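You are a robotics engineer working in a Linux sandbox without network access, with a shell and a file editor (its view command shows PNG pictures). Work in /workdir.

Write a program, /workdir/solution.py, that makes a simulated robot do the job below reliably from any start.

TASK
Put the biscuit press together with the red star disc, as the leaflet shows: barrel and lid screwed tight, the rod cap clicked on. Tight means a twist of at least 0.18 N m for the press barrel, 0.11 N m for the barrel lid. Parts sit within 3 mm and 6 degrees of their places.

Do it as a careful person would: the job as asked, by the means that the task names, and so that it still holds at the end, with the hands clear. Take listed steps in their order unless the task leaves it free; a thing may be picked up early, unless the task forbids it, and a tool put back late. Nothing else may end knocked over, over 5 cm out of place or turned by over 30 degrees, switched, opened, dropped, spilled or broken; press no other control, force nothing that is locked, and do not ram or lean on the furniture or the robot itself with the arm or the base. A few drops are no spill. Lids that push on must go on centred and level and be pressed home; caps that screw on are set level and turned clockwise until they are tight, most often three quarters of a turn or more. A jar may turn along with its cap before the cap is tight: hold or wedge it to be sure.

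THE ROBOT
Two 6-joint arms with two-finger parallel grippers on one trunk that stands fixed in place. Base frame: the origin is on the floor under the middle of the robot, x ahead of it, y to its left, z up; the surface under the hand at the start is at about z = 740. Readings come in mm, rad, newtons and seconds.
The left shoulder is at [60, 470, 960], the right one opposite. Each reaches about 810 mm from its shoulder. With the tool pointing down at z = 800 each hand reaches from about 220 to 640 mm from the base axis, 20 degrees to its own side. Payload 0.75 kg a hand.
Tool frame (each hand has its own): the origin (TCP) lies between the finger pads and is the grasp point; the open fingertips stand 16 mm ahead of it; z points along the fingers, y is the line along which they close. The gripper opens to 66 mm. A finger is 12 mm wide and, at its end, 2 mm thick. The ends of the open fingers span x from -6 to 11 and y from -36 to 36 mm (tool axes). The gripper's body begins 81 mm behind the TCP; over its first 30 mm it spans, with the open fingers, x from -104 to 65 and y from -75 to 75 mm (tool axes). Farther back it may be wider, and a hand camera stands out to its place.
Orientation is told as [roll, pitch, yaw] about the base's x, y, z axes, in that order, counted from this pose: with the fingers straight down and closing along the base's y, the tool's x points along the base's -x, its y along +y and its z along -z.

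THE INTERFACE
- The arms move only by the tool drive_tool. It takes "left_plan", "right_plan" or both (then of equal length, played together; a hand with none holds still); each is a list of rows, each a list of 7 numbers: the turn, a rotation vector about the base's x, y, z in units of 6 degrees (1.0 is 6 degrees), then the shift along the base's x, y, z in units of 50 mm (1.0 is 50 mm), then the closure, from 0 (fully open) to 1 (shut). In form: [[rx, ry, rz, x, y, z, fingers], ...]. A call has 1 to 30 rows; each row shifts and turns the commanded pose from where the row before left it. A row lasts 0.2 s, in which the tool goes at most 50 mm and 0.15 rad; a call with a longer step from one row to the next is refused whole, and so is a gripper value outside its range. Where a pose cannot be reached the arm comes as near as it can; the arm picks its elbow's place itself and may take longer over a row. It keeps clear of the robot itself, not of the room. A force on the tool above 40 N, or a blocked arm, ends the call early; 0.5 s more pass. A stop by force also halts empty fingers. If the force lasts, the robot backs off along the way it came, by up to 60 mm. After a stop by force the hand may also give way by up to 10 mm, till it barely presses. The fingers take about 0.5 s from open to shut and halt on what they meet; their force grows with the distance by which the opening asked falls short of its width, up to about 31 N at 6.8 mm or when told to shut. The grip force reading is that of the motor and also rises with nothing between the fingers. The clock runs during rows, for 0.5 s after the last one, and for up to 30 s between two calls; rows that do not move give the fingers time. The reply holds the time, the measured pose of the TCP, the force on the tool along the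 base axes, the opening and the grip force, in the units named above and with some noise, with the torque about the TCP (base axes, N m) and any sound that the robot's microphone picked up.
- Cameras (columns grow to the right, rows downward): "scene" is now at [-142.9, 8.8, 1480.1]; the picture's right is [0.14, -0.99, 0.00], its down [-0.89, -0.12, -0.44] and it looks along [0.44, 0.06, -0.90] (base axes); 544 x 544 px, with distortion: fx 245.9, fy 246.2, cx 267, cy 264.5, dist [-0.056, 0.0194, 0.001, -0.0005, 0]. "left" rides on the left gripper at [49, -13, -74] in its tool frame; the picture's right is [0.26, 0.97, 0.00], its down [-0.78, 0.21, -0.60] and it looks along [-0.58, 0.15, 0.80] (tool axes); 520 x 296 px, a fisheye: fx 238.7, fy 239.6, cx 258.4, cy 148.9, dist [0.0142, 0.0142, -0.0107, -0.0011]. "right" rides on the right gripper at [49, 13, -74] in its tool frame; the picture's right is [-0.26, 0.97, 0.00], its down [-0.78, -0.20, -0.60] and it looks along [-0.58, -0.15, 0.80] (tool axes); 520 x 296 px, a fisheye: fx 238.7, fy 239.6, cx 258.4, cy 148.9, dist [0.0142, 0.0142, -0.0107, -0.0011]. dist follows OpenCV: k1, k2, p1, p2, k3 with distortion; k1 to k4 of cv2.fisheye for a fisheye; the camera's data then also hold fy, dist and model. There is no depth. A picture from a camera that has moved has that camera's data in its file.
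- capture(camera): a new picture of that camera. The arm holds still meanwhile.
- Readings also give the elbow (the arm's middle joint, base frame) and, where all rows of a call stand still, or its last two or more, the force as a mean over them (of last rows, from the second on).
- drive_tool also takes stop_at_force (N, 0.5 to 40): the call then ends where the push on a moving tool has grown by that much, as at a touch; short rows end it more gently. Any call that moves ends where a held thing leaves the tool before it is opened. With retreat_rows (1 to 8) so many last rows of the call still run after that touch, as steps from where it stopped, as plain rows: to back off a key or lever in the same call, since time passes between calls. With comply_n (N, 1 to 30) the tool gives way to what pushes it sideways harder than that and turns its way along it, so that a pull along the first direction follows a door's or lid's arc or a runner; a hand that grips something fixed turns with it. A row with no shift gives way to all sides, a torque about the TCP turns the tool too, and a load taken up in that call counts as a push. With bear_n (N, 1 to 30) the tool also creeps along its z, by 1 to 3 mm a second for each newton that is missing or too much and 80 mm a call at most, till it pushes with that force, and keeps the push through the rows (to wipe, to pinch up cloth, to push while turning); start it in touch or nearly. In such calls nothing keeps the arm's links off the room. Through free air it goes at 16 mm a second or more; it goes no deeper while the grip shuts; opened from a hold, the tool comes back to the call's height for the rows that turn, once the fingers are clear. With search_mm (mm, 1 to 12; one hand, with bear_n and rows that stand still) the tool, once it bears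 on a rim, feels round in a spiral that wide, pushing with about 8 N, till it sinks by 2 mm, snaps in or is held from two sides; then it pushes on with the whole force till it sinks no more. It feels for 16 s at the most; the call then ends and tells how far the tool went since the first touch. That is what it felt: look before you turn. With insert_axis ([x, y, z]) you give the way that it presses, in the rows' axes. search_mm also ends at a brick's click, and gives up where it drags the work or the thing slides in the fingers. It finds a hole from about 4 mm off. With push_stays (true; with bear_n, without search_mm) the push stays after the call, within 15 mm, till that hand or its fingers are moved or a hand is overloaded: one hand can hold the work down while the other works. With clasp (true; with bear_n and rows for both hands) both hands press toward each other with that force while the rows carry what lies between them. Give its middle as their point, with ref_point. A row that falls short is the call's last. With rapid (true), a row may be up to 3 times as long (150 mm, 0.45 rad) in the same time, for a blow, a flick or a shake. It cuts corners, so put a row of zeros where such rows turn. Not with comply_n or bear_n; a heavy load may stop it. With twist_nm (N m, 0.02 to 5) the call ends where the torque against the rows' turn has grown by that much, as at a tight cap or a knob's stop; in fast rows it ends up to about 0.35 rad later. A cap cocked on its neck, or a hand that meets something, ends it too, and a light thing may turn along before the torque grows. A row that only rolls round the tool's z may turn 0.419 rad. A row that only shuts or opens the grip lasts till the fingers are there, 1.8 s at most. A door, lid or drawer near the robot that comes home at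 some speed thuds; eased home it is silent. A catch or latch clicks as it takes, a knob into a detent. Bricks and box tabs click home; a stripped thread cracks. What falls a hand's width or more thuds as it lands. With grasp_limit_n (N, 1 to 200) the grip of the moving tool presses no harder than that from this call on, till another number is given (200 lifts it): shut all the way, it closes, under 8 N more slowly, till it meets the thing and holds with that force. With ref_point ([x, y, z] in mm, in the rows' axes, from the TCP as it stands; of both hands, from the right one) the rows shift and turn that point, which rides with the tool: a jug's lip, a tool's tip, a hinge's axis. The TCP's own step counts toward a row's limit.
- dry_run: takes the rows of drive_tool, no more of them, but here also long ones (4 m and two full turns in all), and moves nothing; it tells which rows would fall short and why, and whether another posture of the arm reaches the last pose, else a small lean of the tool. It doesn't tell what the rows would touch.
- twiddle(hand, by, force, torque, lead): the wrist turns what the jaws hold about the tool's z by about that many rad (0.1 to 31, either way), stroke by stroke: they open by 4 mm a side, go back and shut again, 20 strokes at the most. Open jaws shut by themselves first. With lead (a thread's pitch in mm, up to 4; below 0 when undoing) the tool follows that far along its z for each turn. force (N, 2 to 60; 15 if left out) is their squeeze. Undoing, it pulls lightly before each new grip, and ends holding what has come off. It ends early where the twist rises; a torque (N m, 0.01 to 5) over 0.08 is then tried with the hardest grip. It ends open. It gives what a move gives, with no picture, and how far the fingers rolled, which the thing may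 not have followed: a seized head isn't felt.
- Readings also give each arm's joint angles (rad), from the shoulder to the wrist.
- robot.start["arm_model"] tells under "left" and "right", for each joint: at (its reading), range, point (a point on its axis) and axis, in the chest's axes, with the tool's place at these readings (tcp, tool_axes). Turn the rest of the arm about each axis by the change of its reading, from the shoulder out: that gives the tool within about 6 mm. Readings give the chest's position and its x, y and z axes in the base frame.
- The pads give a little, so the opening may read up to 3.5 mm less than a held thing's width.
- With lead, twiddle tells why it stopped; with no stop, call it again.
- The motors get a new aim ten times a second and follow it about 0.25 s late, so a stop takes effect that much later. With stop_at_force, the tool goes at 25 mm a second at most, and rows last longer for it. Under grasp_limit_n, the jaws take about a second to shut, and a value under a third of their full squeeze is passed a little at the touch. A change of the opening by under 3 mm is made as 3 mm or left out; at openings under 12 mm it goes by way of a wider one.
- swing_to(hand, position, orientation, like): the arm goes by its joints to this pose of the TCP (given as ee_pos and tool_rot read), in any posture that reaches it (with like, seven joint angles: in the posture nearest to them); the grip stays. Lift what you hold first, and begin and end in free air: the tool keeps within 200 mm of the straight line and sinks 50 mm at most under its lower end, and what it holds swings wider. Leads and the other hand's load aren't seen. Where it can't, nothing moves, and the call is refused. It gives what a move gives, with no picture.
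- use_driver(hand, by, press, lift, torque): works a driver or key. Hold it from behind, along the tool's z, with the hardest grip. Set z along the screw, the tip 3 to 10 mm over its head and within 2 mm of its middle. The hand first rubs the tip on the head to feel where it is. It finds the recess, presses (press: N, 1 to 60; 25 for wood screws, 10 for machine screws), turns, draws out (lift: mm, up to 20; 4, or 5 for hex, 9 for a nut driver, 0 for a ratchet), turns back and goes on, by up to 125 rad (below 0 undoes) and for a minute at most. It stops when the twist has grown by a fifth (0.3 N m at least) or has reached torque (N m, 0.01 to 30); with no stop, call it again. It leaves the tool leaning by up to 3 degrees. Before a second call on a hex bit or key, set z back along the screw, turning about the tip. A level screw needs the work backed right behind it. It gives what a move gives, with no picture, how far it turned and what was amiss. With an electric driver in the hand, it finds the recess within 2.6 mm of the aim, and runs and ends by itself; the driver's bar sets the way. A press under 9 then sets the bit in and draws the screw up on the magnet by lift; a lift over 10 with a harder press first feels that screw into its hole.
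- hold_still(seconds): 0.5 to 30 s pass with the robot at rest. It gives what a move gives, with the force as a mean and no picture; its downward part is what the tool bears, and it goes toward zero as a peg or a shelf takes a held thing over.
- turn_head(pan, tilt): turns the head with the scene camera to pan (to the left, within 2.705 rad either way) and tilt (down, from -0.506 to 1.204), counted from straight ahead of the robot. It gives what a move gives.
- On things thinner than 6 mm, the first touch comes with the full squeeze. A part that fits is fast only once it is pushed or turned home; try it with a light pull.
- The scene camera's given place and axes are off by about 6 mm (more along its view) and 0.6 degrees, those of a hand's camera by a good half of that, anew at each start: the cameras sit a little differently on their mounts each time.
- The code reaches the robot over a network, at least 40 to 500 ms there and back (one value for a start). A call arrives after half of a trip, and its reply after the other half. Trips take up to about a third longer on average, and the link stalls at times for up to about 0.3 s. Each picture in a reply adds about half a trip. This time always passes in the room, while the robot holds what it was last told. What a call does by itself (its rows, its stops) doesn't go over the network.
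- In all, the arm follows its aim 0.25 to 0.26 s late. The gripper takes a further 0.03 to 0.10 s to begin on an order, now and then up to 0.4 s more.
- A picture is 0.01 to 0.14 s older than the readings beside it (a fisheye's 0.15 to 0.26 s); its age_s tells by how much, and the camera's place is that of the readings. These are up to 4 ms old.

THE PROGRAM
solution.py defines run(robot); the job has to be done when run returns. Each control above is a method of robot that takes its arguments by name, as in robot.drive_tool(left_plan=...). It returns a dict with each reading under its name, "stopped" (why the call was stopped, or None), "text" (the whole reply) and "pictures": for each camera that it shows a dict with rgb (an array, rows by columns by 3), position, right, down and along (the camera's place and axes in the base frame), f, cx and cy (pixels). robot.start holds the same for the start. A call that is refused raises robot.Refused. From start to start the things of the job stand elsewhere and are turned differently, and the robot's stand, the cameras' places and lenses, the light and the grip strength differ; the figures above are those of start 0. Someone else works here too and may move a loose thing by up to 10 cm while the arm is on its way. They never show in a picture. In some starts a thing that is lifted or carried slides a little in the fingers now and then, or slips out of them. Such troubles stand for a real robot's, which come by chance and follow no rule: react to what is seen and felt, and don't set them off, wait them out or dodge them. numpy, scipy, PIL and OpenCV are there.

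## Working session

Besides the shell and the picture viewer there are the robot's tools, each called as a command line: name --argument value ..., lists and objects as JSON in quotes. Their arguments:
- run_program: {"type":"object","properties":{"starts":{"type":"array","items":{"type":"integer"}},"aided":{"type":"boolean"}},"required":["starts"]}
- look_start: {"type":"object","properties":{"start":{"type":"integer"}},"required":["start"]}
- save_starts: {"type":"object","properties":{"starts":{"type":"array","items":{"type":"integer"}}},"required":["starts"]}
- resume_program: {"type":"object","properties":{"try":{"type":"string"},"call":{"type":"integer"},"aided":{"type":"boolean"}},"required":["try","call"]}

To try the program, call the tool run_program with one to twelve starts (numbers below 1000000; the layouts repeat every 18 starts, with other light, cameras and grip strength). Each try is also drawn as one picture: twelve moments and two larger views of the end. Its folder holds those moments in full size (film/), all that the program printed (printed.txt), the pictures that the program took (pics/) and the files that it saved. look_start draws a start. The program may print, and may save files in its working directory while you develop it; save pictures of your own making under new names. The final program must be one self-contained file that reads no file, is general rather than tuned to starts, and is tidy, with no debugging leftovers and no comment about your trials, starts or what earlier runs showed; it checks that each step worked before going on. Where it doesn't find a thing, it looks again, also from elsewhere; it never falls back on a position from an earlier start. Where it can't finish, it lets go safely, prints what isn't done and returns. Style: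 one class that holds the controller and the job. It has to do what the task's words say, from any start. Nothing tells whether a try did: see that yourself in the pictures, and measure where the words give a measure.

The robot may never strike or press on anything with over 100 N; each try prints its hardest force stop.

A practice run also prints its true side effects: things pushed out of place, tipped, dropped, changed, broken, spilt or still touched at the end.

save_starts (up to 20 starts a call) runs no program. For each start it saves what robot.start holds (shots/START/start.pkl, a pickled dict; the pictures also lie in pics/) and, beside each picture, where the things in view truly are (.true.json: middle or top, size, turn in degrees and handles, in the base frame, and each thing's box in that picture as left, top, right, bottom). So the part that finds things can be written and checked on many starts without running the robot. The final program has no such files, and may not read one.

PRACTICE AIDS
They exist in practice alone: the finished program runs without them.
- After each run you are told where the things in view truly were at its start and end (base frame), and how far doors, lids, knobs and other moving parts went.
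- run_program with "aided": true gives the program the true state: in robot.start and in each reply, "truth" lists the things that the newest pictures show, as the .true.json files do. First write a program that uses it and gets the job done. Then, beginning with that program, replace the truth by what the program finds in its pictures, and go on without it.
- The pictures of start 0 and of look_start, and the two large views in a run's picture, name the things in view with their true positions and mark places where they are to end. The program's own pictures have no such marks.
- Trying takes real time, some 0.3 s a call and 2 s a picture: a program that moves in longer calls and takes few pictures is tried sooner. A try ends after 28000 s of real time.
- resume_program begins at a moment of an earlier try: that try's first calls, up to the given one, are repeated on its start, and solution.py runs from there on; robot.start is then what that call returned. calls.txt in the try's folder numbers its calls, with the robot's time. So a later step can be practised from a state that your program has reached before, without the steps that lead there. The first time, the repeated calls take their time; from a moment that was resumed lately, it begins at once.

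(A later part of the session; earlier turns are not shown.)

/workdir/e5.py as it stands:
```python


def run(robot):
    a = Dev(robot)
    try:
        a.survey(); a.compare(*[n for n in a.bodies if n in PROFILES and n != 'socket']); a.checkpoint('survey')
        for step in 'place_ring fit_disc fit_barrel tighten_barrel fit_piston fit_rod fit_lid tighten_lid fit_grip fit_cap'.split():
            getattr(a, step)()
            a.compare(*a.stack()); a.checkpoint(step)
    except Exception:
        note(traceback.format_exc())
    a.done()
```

View /workdir/v/m.png

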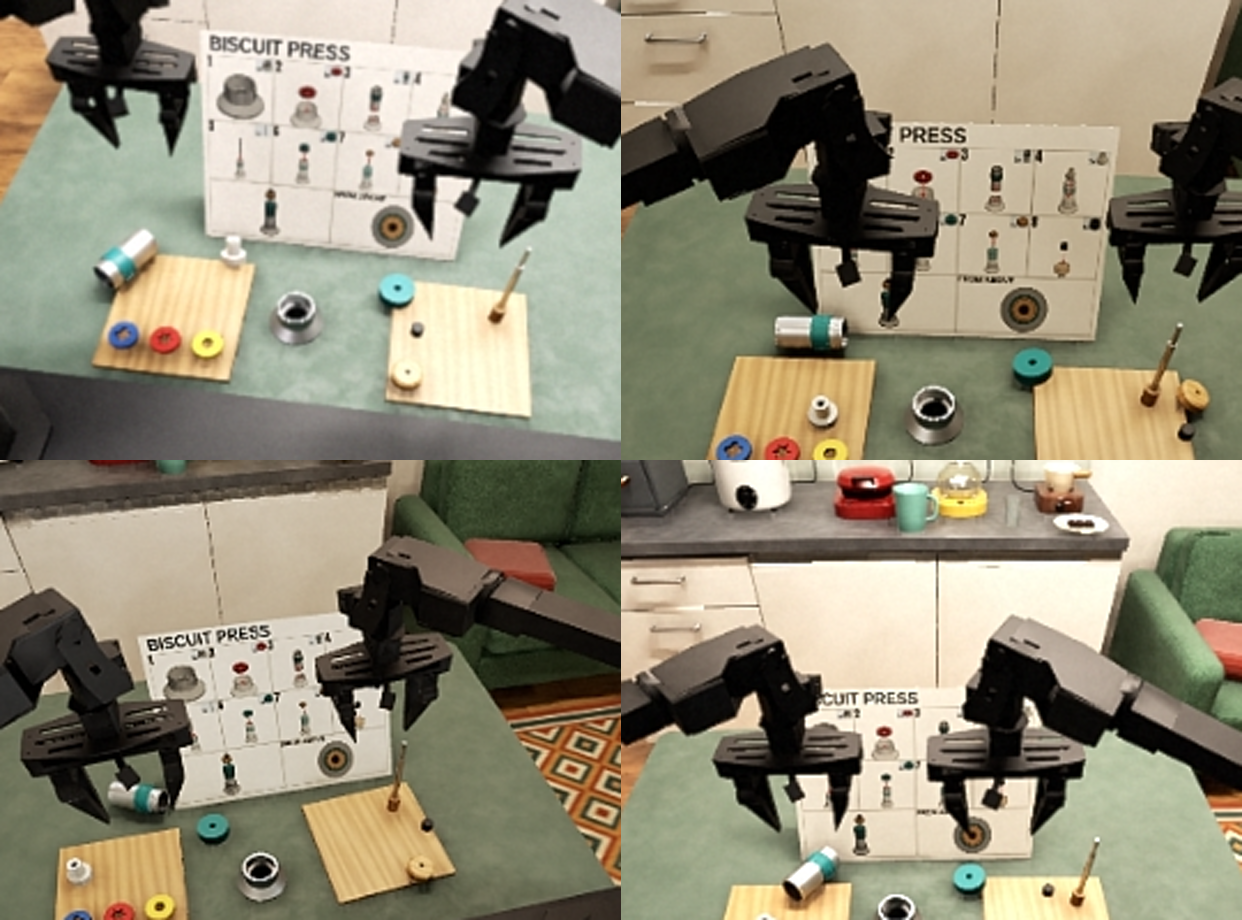

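```bash
cd /workdir && wc -l src/*.py e5.py && cat mk.sh && cat src/a_head.py src/b_shapes.py
```

```text
  151 src/a_head.py
  308 src/b_shapes.py
  299 src/c_est.py
  200 src/c_find.py
  154 src/d_motion.py
  129 src/e_plan.py
  284 src/f_job.py
   74 src/g_steps.py
  110 src/x_dev.py
   12 e5.py
 1721 total
#!/bin/bash
# mk.sh experiment.py  -> solution.py with the dev tail
cd /workdir; cat src/[a-l]_*.py src/x_dev.py $1 > solution.py; python3 -m py_compile solution.py
"""Assembles the biscuit press with two soft-jointed arms and their hand cameras."""
from types import SimpleNamespace as Record

import cv2
import numpy as np
from scipy.spatial import ConvexHull
from scipy.spatial.transform import Rotation

HANDS = ("left", "right")
OTHER = {"left": "right", "right": "left"}
UP = np.array([0.0, 0.0, 1.0])
DEG = np.pi / 180
TABLE_Z = 740.0
BOARD_Z = 748.0
OPEN = 66.0
HOVER = 2.5  # how high a part is lined up over a mouth
STROKE = 2.6  # how far the wrist rolls either way
PLATE_X, PLATE_Z = 175.0, 846.0  # the front edge of the plate that carries the arms

# Arm geometry (mm, rad). Joints: waist, shoulder, elbow, forearm roll, wrist pitch, wrist roll.
UPPER_ARM, FOREARM, HAND_LENGTH, UPPER_ARM_RISE = 305.84, 300.0, 199.74, 1.3748
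JOINT_LOW = np.array([-3.054, -1.815, 0.035, -3.054, -1.832, -3.054])
JOINT_HIGH = np.array([3.054, 1.221, 3.106, 3.054, 2.199, 3.054])
ZERO_ERROR = np.array([0.9, 0.9, 1.1, 2.5, 2.5, 2.5]) * DEG
JOINT_DRIFT = np.array([0.08, 0.2, 0.2, 0.3, 0.3, 0.2]) * DEG
SAG = np.array([0.0, -0.015, -0.008, 0.0, 0.001, 0.0])
STIFFNESS = np.array([100.0, 170.0, 230.0, 30.0, 60.0, 15.0])  # N m / rad
TOOL_DOWN = np.diag([-1.0, 1.0, -1.0])
LEAST_SCORE, LEAST_EVIDENCE, SURE_EVIDENCE = 0.28, 0.3, 0.5
END_TO_TOOL = np.array([[0.0, 0.0, 1.0], [0.0, 1.0, 0.0], [-1.0, 0.0, 0.0]])


def unit(v):
    v = np.asarray(v, float)
    return v / (np.linalg.norm(v, axis=-1, keepdims=True) + 1e-12)


def turn(vector):
    return Rotation.from_rotvec(vector).as_matrix()


def turn_vector(matrix):
    return Rotation.from_matrix(matrix).as_rotvec()


def pose(rotation=np.eye(3), position=(0.0, 0.0, 0.0)):
    """Homogeneous transforms; both arguments may be stacks."""
    shape = np.broadcast_shapes(np.shape(rotation)[:-2], np.shape(position)[:-1])
    result = np.zeros(shape + (4, 4))
    result[..., :3, :3], result[..., :3, 3], result[..., 3, 3] = rotation, position, 1.0
    return result


def shift(x=0.0, y=0.0, z=0.0):
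    return pose(position=(x, y, z))


def nudge(delta):
    """The transform of a small shift and turn, given as six numbers."""
    return pose(turn(delta[3:]), delta[:3])


def difference(a, b):
    """The six numbers that nudge pose a onto pose b."""
    gap = inverse(a) @ b
    return np.r_[gap[:3, 3], turn_vector(gap[:3, :3])]


def with_noise(information, covariance):
    """The information that is left of a measurement once noise is added to it."""
    return np.linalg.solve(np.eye(len(covariance)) + information @ covariance, information)


def inverse(transform):
    back = np.swapaxes(transform[..., :3, :3], -1, -2)
    return pose(back, -(back @ transform[..., :3, 3:])[..., 0])


def carry(transform, points):
    return points @ np.swapaxes(transform[..., :3, :3], -1, -2) + transform[..., None, :3, 3]


def adjoint(transform):
    rotation = transform[:3, :3]
    lever = np.cross(transform[:3, 3], rotation.T).T
    return np.block([[rotation, lever], [np.zeros((3, 3)), rotation]])


def align(a, b):
    """The shortest rotation that takes direction a to direction b."""
    normal = np.cross(a, b)
    if np.linalg.norm(normal) < 1e-9:
        normal = np.cross(a, [0.6, 0.8, 0.0]) * 1e-9
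    return turn(unit(normal * 1e9) * np.arctan2(np.linalg.norm(normal), np.dot(a, b)))


def angle(a, b):
    return np.arccos(np.clip((unit(a) * unit(b)).sum(-1), -1, 1))


def links(shoulder, q):
    """Elbow, wrist, tool pose and forearm axes for a stack of joint vectors."""
    q = np.asarray(q)
    upper = Rotation.from_euler("ZY", np.stack([q[..., 0], q[..., 1] - UPPER_ARM_RISE], -1))
    fore = Rotation.from_euler("ZY", np.stack([q[..., 0], q[..., 1] + q[..., 2] - np.pi / 2], -1))
    end = (fore * Rotation.from_euler("XYX", q[..., 3:])).as_matrix()
    fore = fore.as_matrix()
    elbow = shoulder + UPPER_ARM * upper.as_matrix()[..., 0]
    wrist = elbow + FOREARM * fore[..., 0]
    return elbow, wrist, pose(end @ END_TO_TOOL, wrist + HAND_LENGTH * end[..., 0]), fore


def forward(shoulder, q):
    return links(shoulder, q)[2]


def joint_twists(shoulder, q):
    """6 x 6: the tool's twist about the base origin for a turn of each joint."""
    elbow, wrist, tool, fore = links(shoulder, q)
    pitch = turn(fore[:, 0] * q[3]) @ fore[:, 1]
    axes = np.array([UP, fore[:, 1], fore[:, 1], fore[:, 0], pitch, tool[:3, 2]])
    points = np.array([shoulder, shoulder, elbow, wrist, wrist, wrist])
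    return np.vstack([np.cross(points, axes).T, axes.T])


def solve_arm(shoulder, tool):
    """Both wrist postures (..., 2, 6) for a stack of tool poses; the elbow is up."""
    arm = tool[..., :3, 3] - HAND_LENGTH * tool[..., :3, 2] - shoulder
    span = np.clip(np.linalg.norm(arm, axis=-1), 20, UPPER_ARM + FOREARM - 0.01)
    rise = np.arctan2(arm[..., 2], np.hypot(arm[..., 0], arm[..., 1]))
    upper = rise + np.arccos((span**2 + UPPER_ARM**2 - FOREARM**2) / (2 * span * UPPER_ARM))
    lower = rise - np.arccos((span**2 + FOREARM**2 - UPPER_ARM**2) / (2 * span * FOREARM))
    waist = np.arctan2(arm[..., 1], arm[..., 0])
    fore = Rotation.from_euler("ZY", np.stack([waist, -lower], -1).reshape(-1, 2)).as_matrix()
    fore = fore.reshape(waist.shape + (3, 3))
    m = np.swapaxes(fore, -1, -2) @ tool[..., :3, :3] @ END_TO_TOOL.T
    big = [waist, UPPER_ARM_RISE - upper, np.pi / 2 - UPPER_ARM_RISE + upper - lower]
    postures = [big + [np.arctan2(s * m[..., 1, 0], -s * m[..., 2, 0]),
                       s * np.arccos(np.clip(m[..., 0, 0], -1, 1)),
                       np.arctan2(s * m[..., 0, 1], s * m[..., 0, 2])] for s in (1, -1)]
    return np.stack([np.stack(p, -1) for p in postures], -2)


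def dead_band(shoulder, q):
    """How far each joint's aim must lead it before friction lets it move."""
    elbow, wrist, tool, _ = links(shoulder, q)
    masses = 0.6 * elbow + 0.75 * wrist + 0.7 * (tool[..., :3, 3] - 110 * tool[..., :3, 2])
    load = 9.81e-3 * np.linalg.norm((masses - 2.05 * shoulder)[..., :2], axis=-1)
    band = np.zeros(np.shape(q)) + [1.7, 4.5, 6.5, 2.8, 4.0, 1.7]
    band[..., 1] += 2.1 * load
    return band * 1e-3


# The hand in its own frame. A finger's y counts from half the opening.
FINGER = np.array([(-1.3, 0, 16.5), (8.4, 0, 16.5), (-1.3, 2, 16.5), (8.4, 2, 16.5),
                   (-28, 7, -58), (27, 7, -58), (-28, 29, -58), (27, 33, -56),
                   (-25, 7, -74), (25, 7, -74), (-25, 28, -74), (25, 28, -74)], float)
FINGER_EDGES = np.array([[(8.14, 1.93, 17.5), (16.81, 19.76, -25)],
                         [(-1.17, 0.15, 15), (-21.67, 5.79, -42)]])
HAND_BOXES = np.array([[(-25, -76, -105), (25, 76, -72)], [(25, -24, -90), (66, 24, -68)],
                       [(-118, -24, -152), (-25, 24, -95)], [(-42, -42, -245), (42, 42, -105)]], float)
CAMERA_MOUNTS = {
    hand: pose(Rotation.from_matrix(np.array([[-0.2558 * s, 0.9667, 0.0], [-0.7758, -0.2052 * s, -0.5967],
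                                              [-0.5768, -0.1527 * s, 0.8025]]).T).as_matrix(),
               (48.56, 12.85 * s, -74.0))
    for hand, s in zip(HANDS, (-1, 1))}

# All parts are turned shapes: (radius, height, whether the corner shows as an edge), anticlockwise.
PROFILES = {name: np.array(corners, float) for name, corners in {
    "ring": [(19, 0, 0), (42, 0, 1), (42, 2.5, 1), (27.5, 16.5, 1), (27.5, 40, 1), (24.5, 40, 1),
             (24.5, 18.2, 1), (19, 15.7, 1)],
    "disc": [(0, 0, 0), (22.2, 0, 0), (23, 0.8, 1), (23, 7.2, 0), (22.4, 8, 1), (0, 8, 0)],
    "barrel": [(20.7, 0, 1), (23.2, 0, 1), (23.2, 54.6, 1), (25.5, 54.6, 1), (25.5, 81.8, 1),
               (23.2, 81.8, 1), (23.2, 100, 1), (20.7, 100, 1)],
    "piston": [(0, 0, 0), (20, 0, 1), (20, 13, 1), (11, 13, 1), (11, 38, 1), (7.7, 38, 1), (5, 35.4, 1),
               (5, 10, 0), (0, 10, 0)],
    "rod": [(0, 0, 0), (5, 0, 1), (5, 125.5, 1), (3.3, 125.5, 1), (3.3, 159, 1), (0, 159, 0)],
    "socket": [(5.5, 0, 0), (11, 0, 1), (11, 30, 1), (5.5, 30, 0)],
    "racked rod": [(0, 0, 0), (11, 0, 1), (11, 30, 1), (5, 30, 0), (5, 125.5, 1), (3.3, 125.5, 1), (3.3, 159, 1),
                   (0, 159, 0)],
    "lid": [(24.5, 0, 1), (27.5, 0, 1), (27.5, 20, 1), (5.4, 20, 1), (5.4, 16, 0), (24.5, 16, 0)],
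    "grip": [(3.6, 0, 1), (19, 0, 1), (23, 4, 1), (23, 20, 1), (19, 24, 1), (3.6, 24, 1)],
    "cap": [(3.6, 0, 0), (10, 0, 1), (10, 15, 1), (9, 16, 1), (0, 16, 0), (0, 10, 0), (3.6, 10, 0)],
}.items()}
PROFILES["blue disc"] = PROFILES["yellow disc"] = PROFILES["disc"]
RADIUS = {name: profile[:, 0].max() for name, profile in PROFILES.items()}
HEIGHT = {name: profile[:, 1].max() for name, profile in PROFILES.items()}


def box_corners(box):
    return np.array([(x, y, z) for x in box[:, 0] for y in box[:, 1] for z in box[:, 2]])


def hand_pieces(width):
    """The corners of the convex pieces of a hand, the two fingers first."""
    finger = FINGER + (0, width / 2, 0)
    return [finger, finger * (1, -1, 1)] + [box_corners(box) for box in HAND_BOXES]


def outline(profile, eye, spacing):
    """Points, tangents and outward normals along a part's rims and contours as seen from eye."""
    corners = profile[:, :2]
    sides = np.roll(corners, -1, axis=0) - corners
    facing = unit(sides[:, ::-1] * (1, -1))
    rows = []
    for i, (r, z, shows) in enumerate(profile):
        if shows:
            around = np.linspace(0, 2 * np.pi, max(12, int(2 * np.pi * r / spacing)), endpoint=False)
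            normal = unit(facing[i] + facing[i - 1])
            rows += [(a, r, z, 0, 0, 1, *normal) for a in around]
        if sides[i, 1] > 1 and r > 0:
            cosine = (r - facing[i, 1] / facing[i, 0] * (eye[2] - z)) / (np.hypot(*eye[:2]) + 1e-6)
            if abs(cosine) < 1:
                count = max(1, int(sides[i, 1] / spacing))
                along = corners[i] + sides[i] * ((np.arange(count) + 0.5) / count)[:, None]
                for a in np.arctan2(eye[1], eye[0]) + np.arccos(cosine) * np.array([-1, 1]):
                    rows += [(a, *point, *unit(sides[i]), 0, *facing[i]) for point in along]
    a, r, z, dr, dz, da, nr, nz = np.array(rows).T[..., None]
    out, side = np.hstack([np.cos(a), np.sin(a), 0 * a]), np.hstack([-np.sin(a), np.cos(a), 0 * a])
    return r * out + z * UP, dr * out + dz * UP + da * side, nr * out + nz * UP


def behind_part(profile, points, eye):
    """Which points (in the part's frame) the part hides from eye."""
    ray = (eye - points)[:, None]
    corners = profile[:, :2]
    sides = np.roll(corners, -1, axis=0) - corners
    climb = np.where(np.abs(ray[..., 2]) < 1e-3, 1e-3, ray[..., 2])
    first, rate = (corners[:, 1] - points[:, 2:]) / climb, sides[:, 1] / climb
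    start = points[:, None, :2] + first[..., None] * ray[..., :2]
    step = rate[..., None] * ray[..., :2]
    a = (step**2).sum(-1) - sides[:, 0]**2 + 1e-12
    b = (start * step).sum(-1) - corners[:, 0] * sides[:, 0]
    square = b * b - a * ((start**2).sum(-1) - corners[:, 0]**2)
    along = (np.sqrt(np.abs(square)) * np.array([-1, 1])[:, None, None] - b) / a
    distance = first + along * rate
    return ((square > 0) & (along > 0) & (along < 1) & (distance > 0) & (distance < 1)).any((0, 2))


def behind_piece(corners, points, eye, margin):
    """Which points a convex piece, grown by margin, hides from eye."""
    planes = ConvexHull(corners).equations
    height = points @ planes[:, :3].T + planes[:, 3] - margin
    rate = (eye - points) @ planes[:, :3].T + 1e-12
    enter = np.where(rate < 0, -height / rate, 0).max(1, initial=0)
    return enter < np.where(rate > 0, -height / rate, 1).min(1, initial=1)


def project(picture, points):
    """Pixels of points given in the camera's frame."""
    x, y, z = np.moveaxis(points, -1, 0)
    k = picture.dist
    if picture.model == "fisheye":
        r = np.hypot(x, y) + 1e-9
        off = np.arctan2(r, z)
        scale = off * np.polyval([*k[::-1], 1], off * off) / r
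        u, v = x * scale, y * scale
    else:
        x, y = x / z, y / z
        r2 = x * x + y * y
        scale = np.polyval([k[4], k[1], k[0], 1], r2)
        u = x * scale + 2 * k[2] * x * y + k[3] * (r2 + 2 * x * x)
        v = y * scale + k[2] * (r2 + 2 * y * y) + 2 * k[3] * x * y
    return np.stack([u * picture.f + picture.cx, v * picture.fy + picture.cy], -1)


def sample(image, pixels, border=cv2.BORDER_REPLICATE):
    pixels = pixels.astype(np.float32)
    return cv2.remap(image, pixels[..., 0], pixels[..., 1], cv2.INTER_CUBIC, borderMode=border)


def in_picture(picture, pixels):
    size = np.array(picture.rgb.shape[1::-1])
    inside = ((pixels > 3) & (pixels < size - 4)).all(-1)
    return inside & (np.linalg.norm(pixels - (picture.cx, picture.cy), axis=-1) < 255)


def find_edges(image):
    """A smoothed copy of an image, its thinned edges, and coarse and fine edge maps for 12 directions."""
    smooth = cv2.GaussianBlur(image.astype(np.float32), (0, 0), 0.7)
    toned = 20 * np.sqrt(smooth + 8)
    dx, dy = cv2.Sobel(toned, -1, 1, 0) / 8, cv2.Sobel(toned, -1, 0, 1) / 8
    xx, xy, yy = (dx * dx).sum(2), (dx * dy).sum(2), (dy * dy).sum(2)
    way = 0.5 * np.arctan2(2 * xy, xx - yy)
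    power = 0.5 * (xx + yy + np.hypot(xx - yy, 2 * xy))
    rows, columns = np.indices(power.shape, dtype=np.float32)
    edges = power / (power + 49)
    for side in (-1, 1):
        edges *= power >= cv2.remap(power, columns + side * np.cos(way), rows + side * np.sin(way), 1)
    layers = [edges * np.exp(-(np.sin(way - k * np.pi / 12) / 0.28)**2 / 2) for k in range(12)]
    maps = [np.array([np.minimum(cv2.GaussianBlur(layer, (0, 0), width) * 2.5 * width, 1) for layer in layers])
            for width in (2.2, 1.0)]
    return {"smooth": smooth, "edges": edges, "maps": maps}


def develop(shot):
    """A picture with its given pose and its edges."""
    axes = Rotation.from_matrix(np.array([shot["right"], shot["down"], shot["along"]]).T)
    return Record(**shot, **find_edges(shot["rgb"]), given=pose(axes.as_matrix(), shot["position"]), red=None)


def red_only(picture):
    """The picture as seen through a filter that leaves only the edges of red things."""
    if picture.red is None:
        redness = np.maximum(picture.rgb @ np.array([[0.7], [-1.4], [0.7]]) + 60, 50)
        picture.red = Record(**{**vars(picture), **find_edges(np.repeat(redness, 3, axis=2))})
    return picture.red


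def edge_candidates(picture, pixels, normals, reach):
    """Offsets and weights of the colour steps found along each normal."""
    steps = np.arange(-reach - 1, reach + 1.01, 0.25)
    line = pixels[:, None] + normals[:, None] * steps[:, None]
    across = normals[:, None, ::-1] * (1, -1)
    colours = sum(sample(picture.smooth, line + side * across) for side in (-1, 0, 1)) / 3
    slope = np.linalg.norm(colours[:, 4:] - colours[:, :-4], axis=2)
    before, here, after = slope[:, :-2], slope[:, 1:-1], slope[:, 2:]
    peak = (here > before) & (here >= after)
    offsets = steps[3:-3] + 0.125 * peak * (before - after) / np.minimum(before + after - 2 * here, -1e-6)
    return offsets, peak * here**2 / (here**2 + 12**2)


def skin(profile, spacing=7.0):
    """Points all over a part's surface."""
    corners = profile[:, :2]
    rings = np.vstack([np.linspace(a, b, int(np.linalg.norm(b - a) / spacing) + 1, endpoint=False)
                       for a, b in zip(corners, np.roll(corners, -1, axis=0))])
    return np.array([(r * np.cos(a), r * np.sin(a), z) for r, z in rings
                     for a in np.linspace(0, 2 * np.pi, int(2 * np.pi * r / spacing) + 1, endpoint=False)])


def circle(radius, height):
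    around = np.arange(12) * np.pi / 6
    return np.stack([radius * np.cos(around), radius * np.sin(around), 0 * around + height], -1)


def drum(radius, low, high):
    return np.vstack([circle(radius, low), circle(radius, high)])


def grasp_pose(hold, spin, lean):
    """Tool poses in a part's frame for a way of holding it."""
    spin, lean = np.broadcast_arrays(spin, lean)
    rotation = turn(spin[..., None] * UP) @ TOOL_DOWN @ turn(lean[..., None] * (0, 1, 0))
    return pose(rotation, hold.height * UP) @ shift(*-hold.point)


def stray(name, size, play=1.0):
    """The covariance of an unnoticed move of a part; one without play can only slide sideways."""
    middle = adjoint(shift(z=HEIGHT[name] / 2))
    spread = size * np.array([1.5, 1.5, 1.5 * play, 2 * DEG * play, 2 * DEG * play, 1e-3])
    return middle @ np.diag(spread**2) @ middle.T


def ramp(values, zero, one):
    return np.clip((values - zero) / (one - zero), 0, 1)


def table_colour(picture):
    """The colour of the table, which is the greenest large thing in the work area."""
    pixels = project(picture, carry(inverse(picture.given), GROUND[30:250:3, 35:-35:3].reshape(-1, 3)))
    colours = sample(picture.smooth, pixels[in_picture(picture, pixels)][None])[0]
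    colours = colours[colours[:, 1] > 0.4 * np.percentile(colours[:, 1], 80)]
    order = np.argsort(colours[:, 1] / (colours[:, 0] + 1))
    return np.median(colours[order[int(0.7 * len(order)):int(0.9 * len(order))]], 0)


def colour_classes(picture, table):
    """How much each pixel looks like each colour, judged against the table's."""
    r, g, b = np.moveaxis(np.log((picture.smooth + 4) / (table + 4)), -1, 0)
    warm, cold = r - g, b - g
    grey = ramp(warm, 0.02, 0.07) * ramp(warm, 0.45, 0.28) * ramp(cold, -0.01, 0.05)
    yellow = ramp(cold + 0.8 * np.abs(warm), -0.06, -0.14) * ramp(g, -0.3, 0.0)
    dark = ramp(g, -0.8, -1.3)
    return {"table": ramp(np.hypot(warm, cold), 0.11, 0.06) * (1 - dark),
            "wood": ramp(warm, 0.03, 0.09) * ramp(cold, 0.0, -0.05) * (1 - dark),
            "metal": np.maximum(grey, dark), "white": grey * ramp(g, -0.3, 0.0), "hole": ramp(g, 0.25, -0.4),
            "black": np.maximum(grey * ramp(g, 0.0, -0.15), dark), "yellow": yellow,
            "red": ramp(warm, 0.45, 0.7) * ramp(cold, -0.35, -0.15),
            "teal": ramp(warm, -0.15, -0.3) * ramp(cold, 0.45, 0.3),
            "blue": ramp(cold, 0.3, 0.5) * ramp(warm, 0.0, -0.1),
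            "brown": ramp(warm, 0.25, 0.38) * ramp(cold, -0.12, -0.25) * ramp(g, 0.15, -0.1)}


def cover(picture, pieces):
    """The mask of the pixels that convex pieces cover; their corners are given in the camera's frame."""
    mask = np.zeros(picture.rgb.shape[:2], np.uint8)
    for corners in pieces:
        points = np.linspace(corners[:, None], corners[None], 5).reshape(-1, 3)
        pixels = project(picture, points[points[:, 2] > 1]).round().astype(np.int32)
        if len(pixels):
            cv2.fillConvexPoly(mask, cv2.convexHull(pixels), 1)
    return mask


def part_pieces(name, seen):
    corners = PROFILES[name][:, :2]
    return [carry(seen, np.vstack([circle(*a), circle(*b)])) for a, b in zip(corners, corners[1:]) if b[1] > a[1]]


def grown(mask, pixels):
    return cv2.dilate(mask, np.ones((2 * pixels + 1,) * 2, np.uint8))


def blur(plan, radius):
    return cv2.GaussianBlur(plan.astype(np.float32), (0, 0), radius / CELL)


def resting_axes(tilts):
    """Directions that a part's axis may have, for tilts from the vertical in degrees."""
    return [np.array([np.sin(tilt) * np.cos(a), np.sin(tilt) * np.sin(a), np.cos(tilt)])
            for tilt in np.array(tilts) * DEG
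            for a in np.linspace(0, 2 * np.pi, 1 + int(13 * np.sin(tilt)), endpoint=False)]


CELL = 2.0
GROUND = np.stack(np.broadcast_arrays(np.arange(200, 780, CELL)[:, None], np.arange(-520, 520, CELL), TABLE_Z), -1)
LEAFLET = np.array([(x + 0.364 * z, y, z) for x in (0, 90) for y in (-210, 210) for z in (0, 265)])

# How each part is spotted: the colour, radius and extent of a patch on it, and the tilts to try.
MARKS = {name: Record(colour=colour, radius=radius, low=low, high=high, tilts=tilts)
         for name, (colour, radius, low, high, tilts) in {
             "disc": ("red", 22, 0, 8, (0,)),
             "blue disc": ("blue", 22, 0, 8, (0,)),
             "yellow disc": ("yellow", 22, 0, 8, (0,)),
             "barrel": ("teal", 19, 60, 77, (90, 0, 180)),
             "lid": ("teal", 26, 0, 20, (0, 18, 180)),
             "ring": ("metal", 30, 0, 36, (0,)),
             "piston": ("white", 16, 2, 22, (0, 22, 105, 180)),
             "racked rod": ("brown", 10, 0, 28, (0,)),
             "grip": ("wood", 21, 2, 24, (0, 26)),
             "cap": ("black", 9, 1, 15, (0, 28, 90)),
         }.items()}
SKINS = {name: skin(profile) for name, profile in PROFILES.items()}
SPINS = np.arange(0, 360, 15) * DEG
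LEANS = (0, -12, 12, -24, 24, -36, 36)

# The ways of holding the parts: the pads meet a radius at a height on the axis, at a point of the tool.
HOLDS = {name: Record(radius=radius, height=height, point=np.array(point, float), standoff=standoff, lift=lift,
                      leans=leans)
         for name, (radius, height, point, standoff, lift, leans) in {
             "ring": (27.5, 32, (3, 0, 6), 24, 25, LEANS + (-48, 48)),
             "disc": (23, 6, (3.5, 0, 14.5), 12, 25, (0, -8, 8)),
             "barrel": (25.5, 64, (3, 0, 7), 40, 35, (-60, 60, -50, 50, -72, 72, -85, 85)),
             "barrel top": (23.2, 88, (1.5, 0, 15), 24, 0, (0,)),
             "piston": (11, 31, (3, 0, 9), 22, 30, LEANS),
             "rod": (3.3, 140, (3, 0, 6), 32, 45, LEANS),
             "lid": (27.5, 14, (2, 0, 9), 20, 25, LEANS),
             "lid top": (27.5, 10, (1.5, 0, 15), 22, 0, (0,)),
             "grip": (23, 14, (3, 0, 9), 24, 25, LEANS),
             "cap": (10, 10, (3, 0, 11), 18, 25, LEANS),
         }.items()}
SEARCH = [np.zeros(2)] * 2 + [np.sqrt(k) * np.array([np.cos(2.4 * k), np.sin(2.4 * k)]) for k in range(1, 8)]
SURVEY = ((300, 230, -6), (340, 230, 14), (300, 70, 0), (370, 340, 12), (380, 80, 20), (300, 340, -10),
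          (270, 140, -18), (430, 220, 28))


class Setback(Exception):
    pass
```

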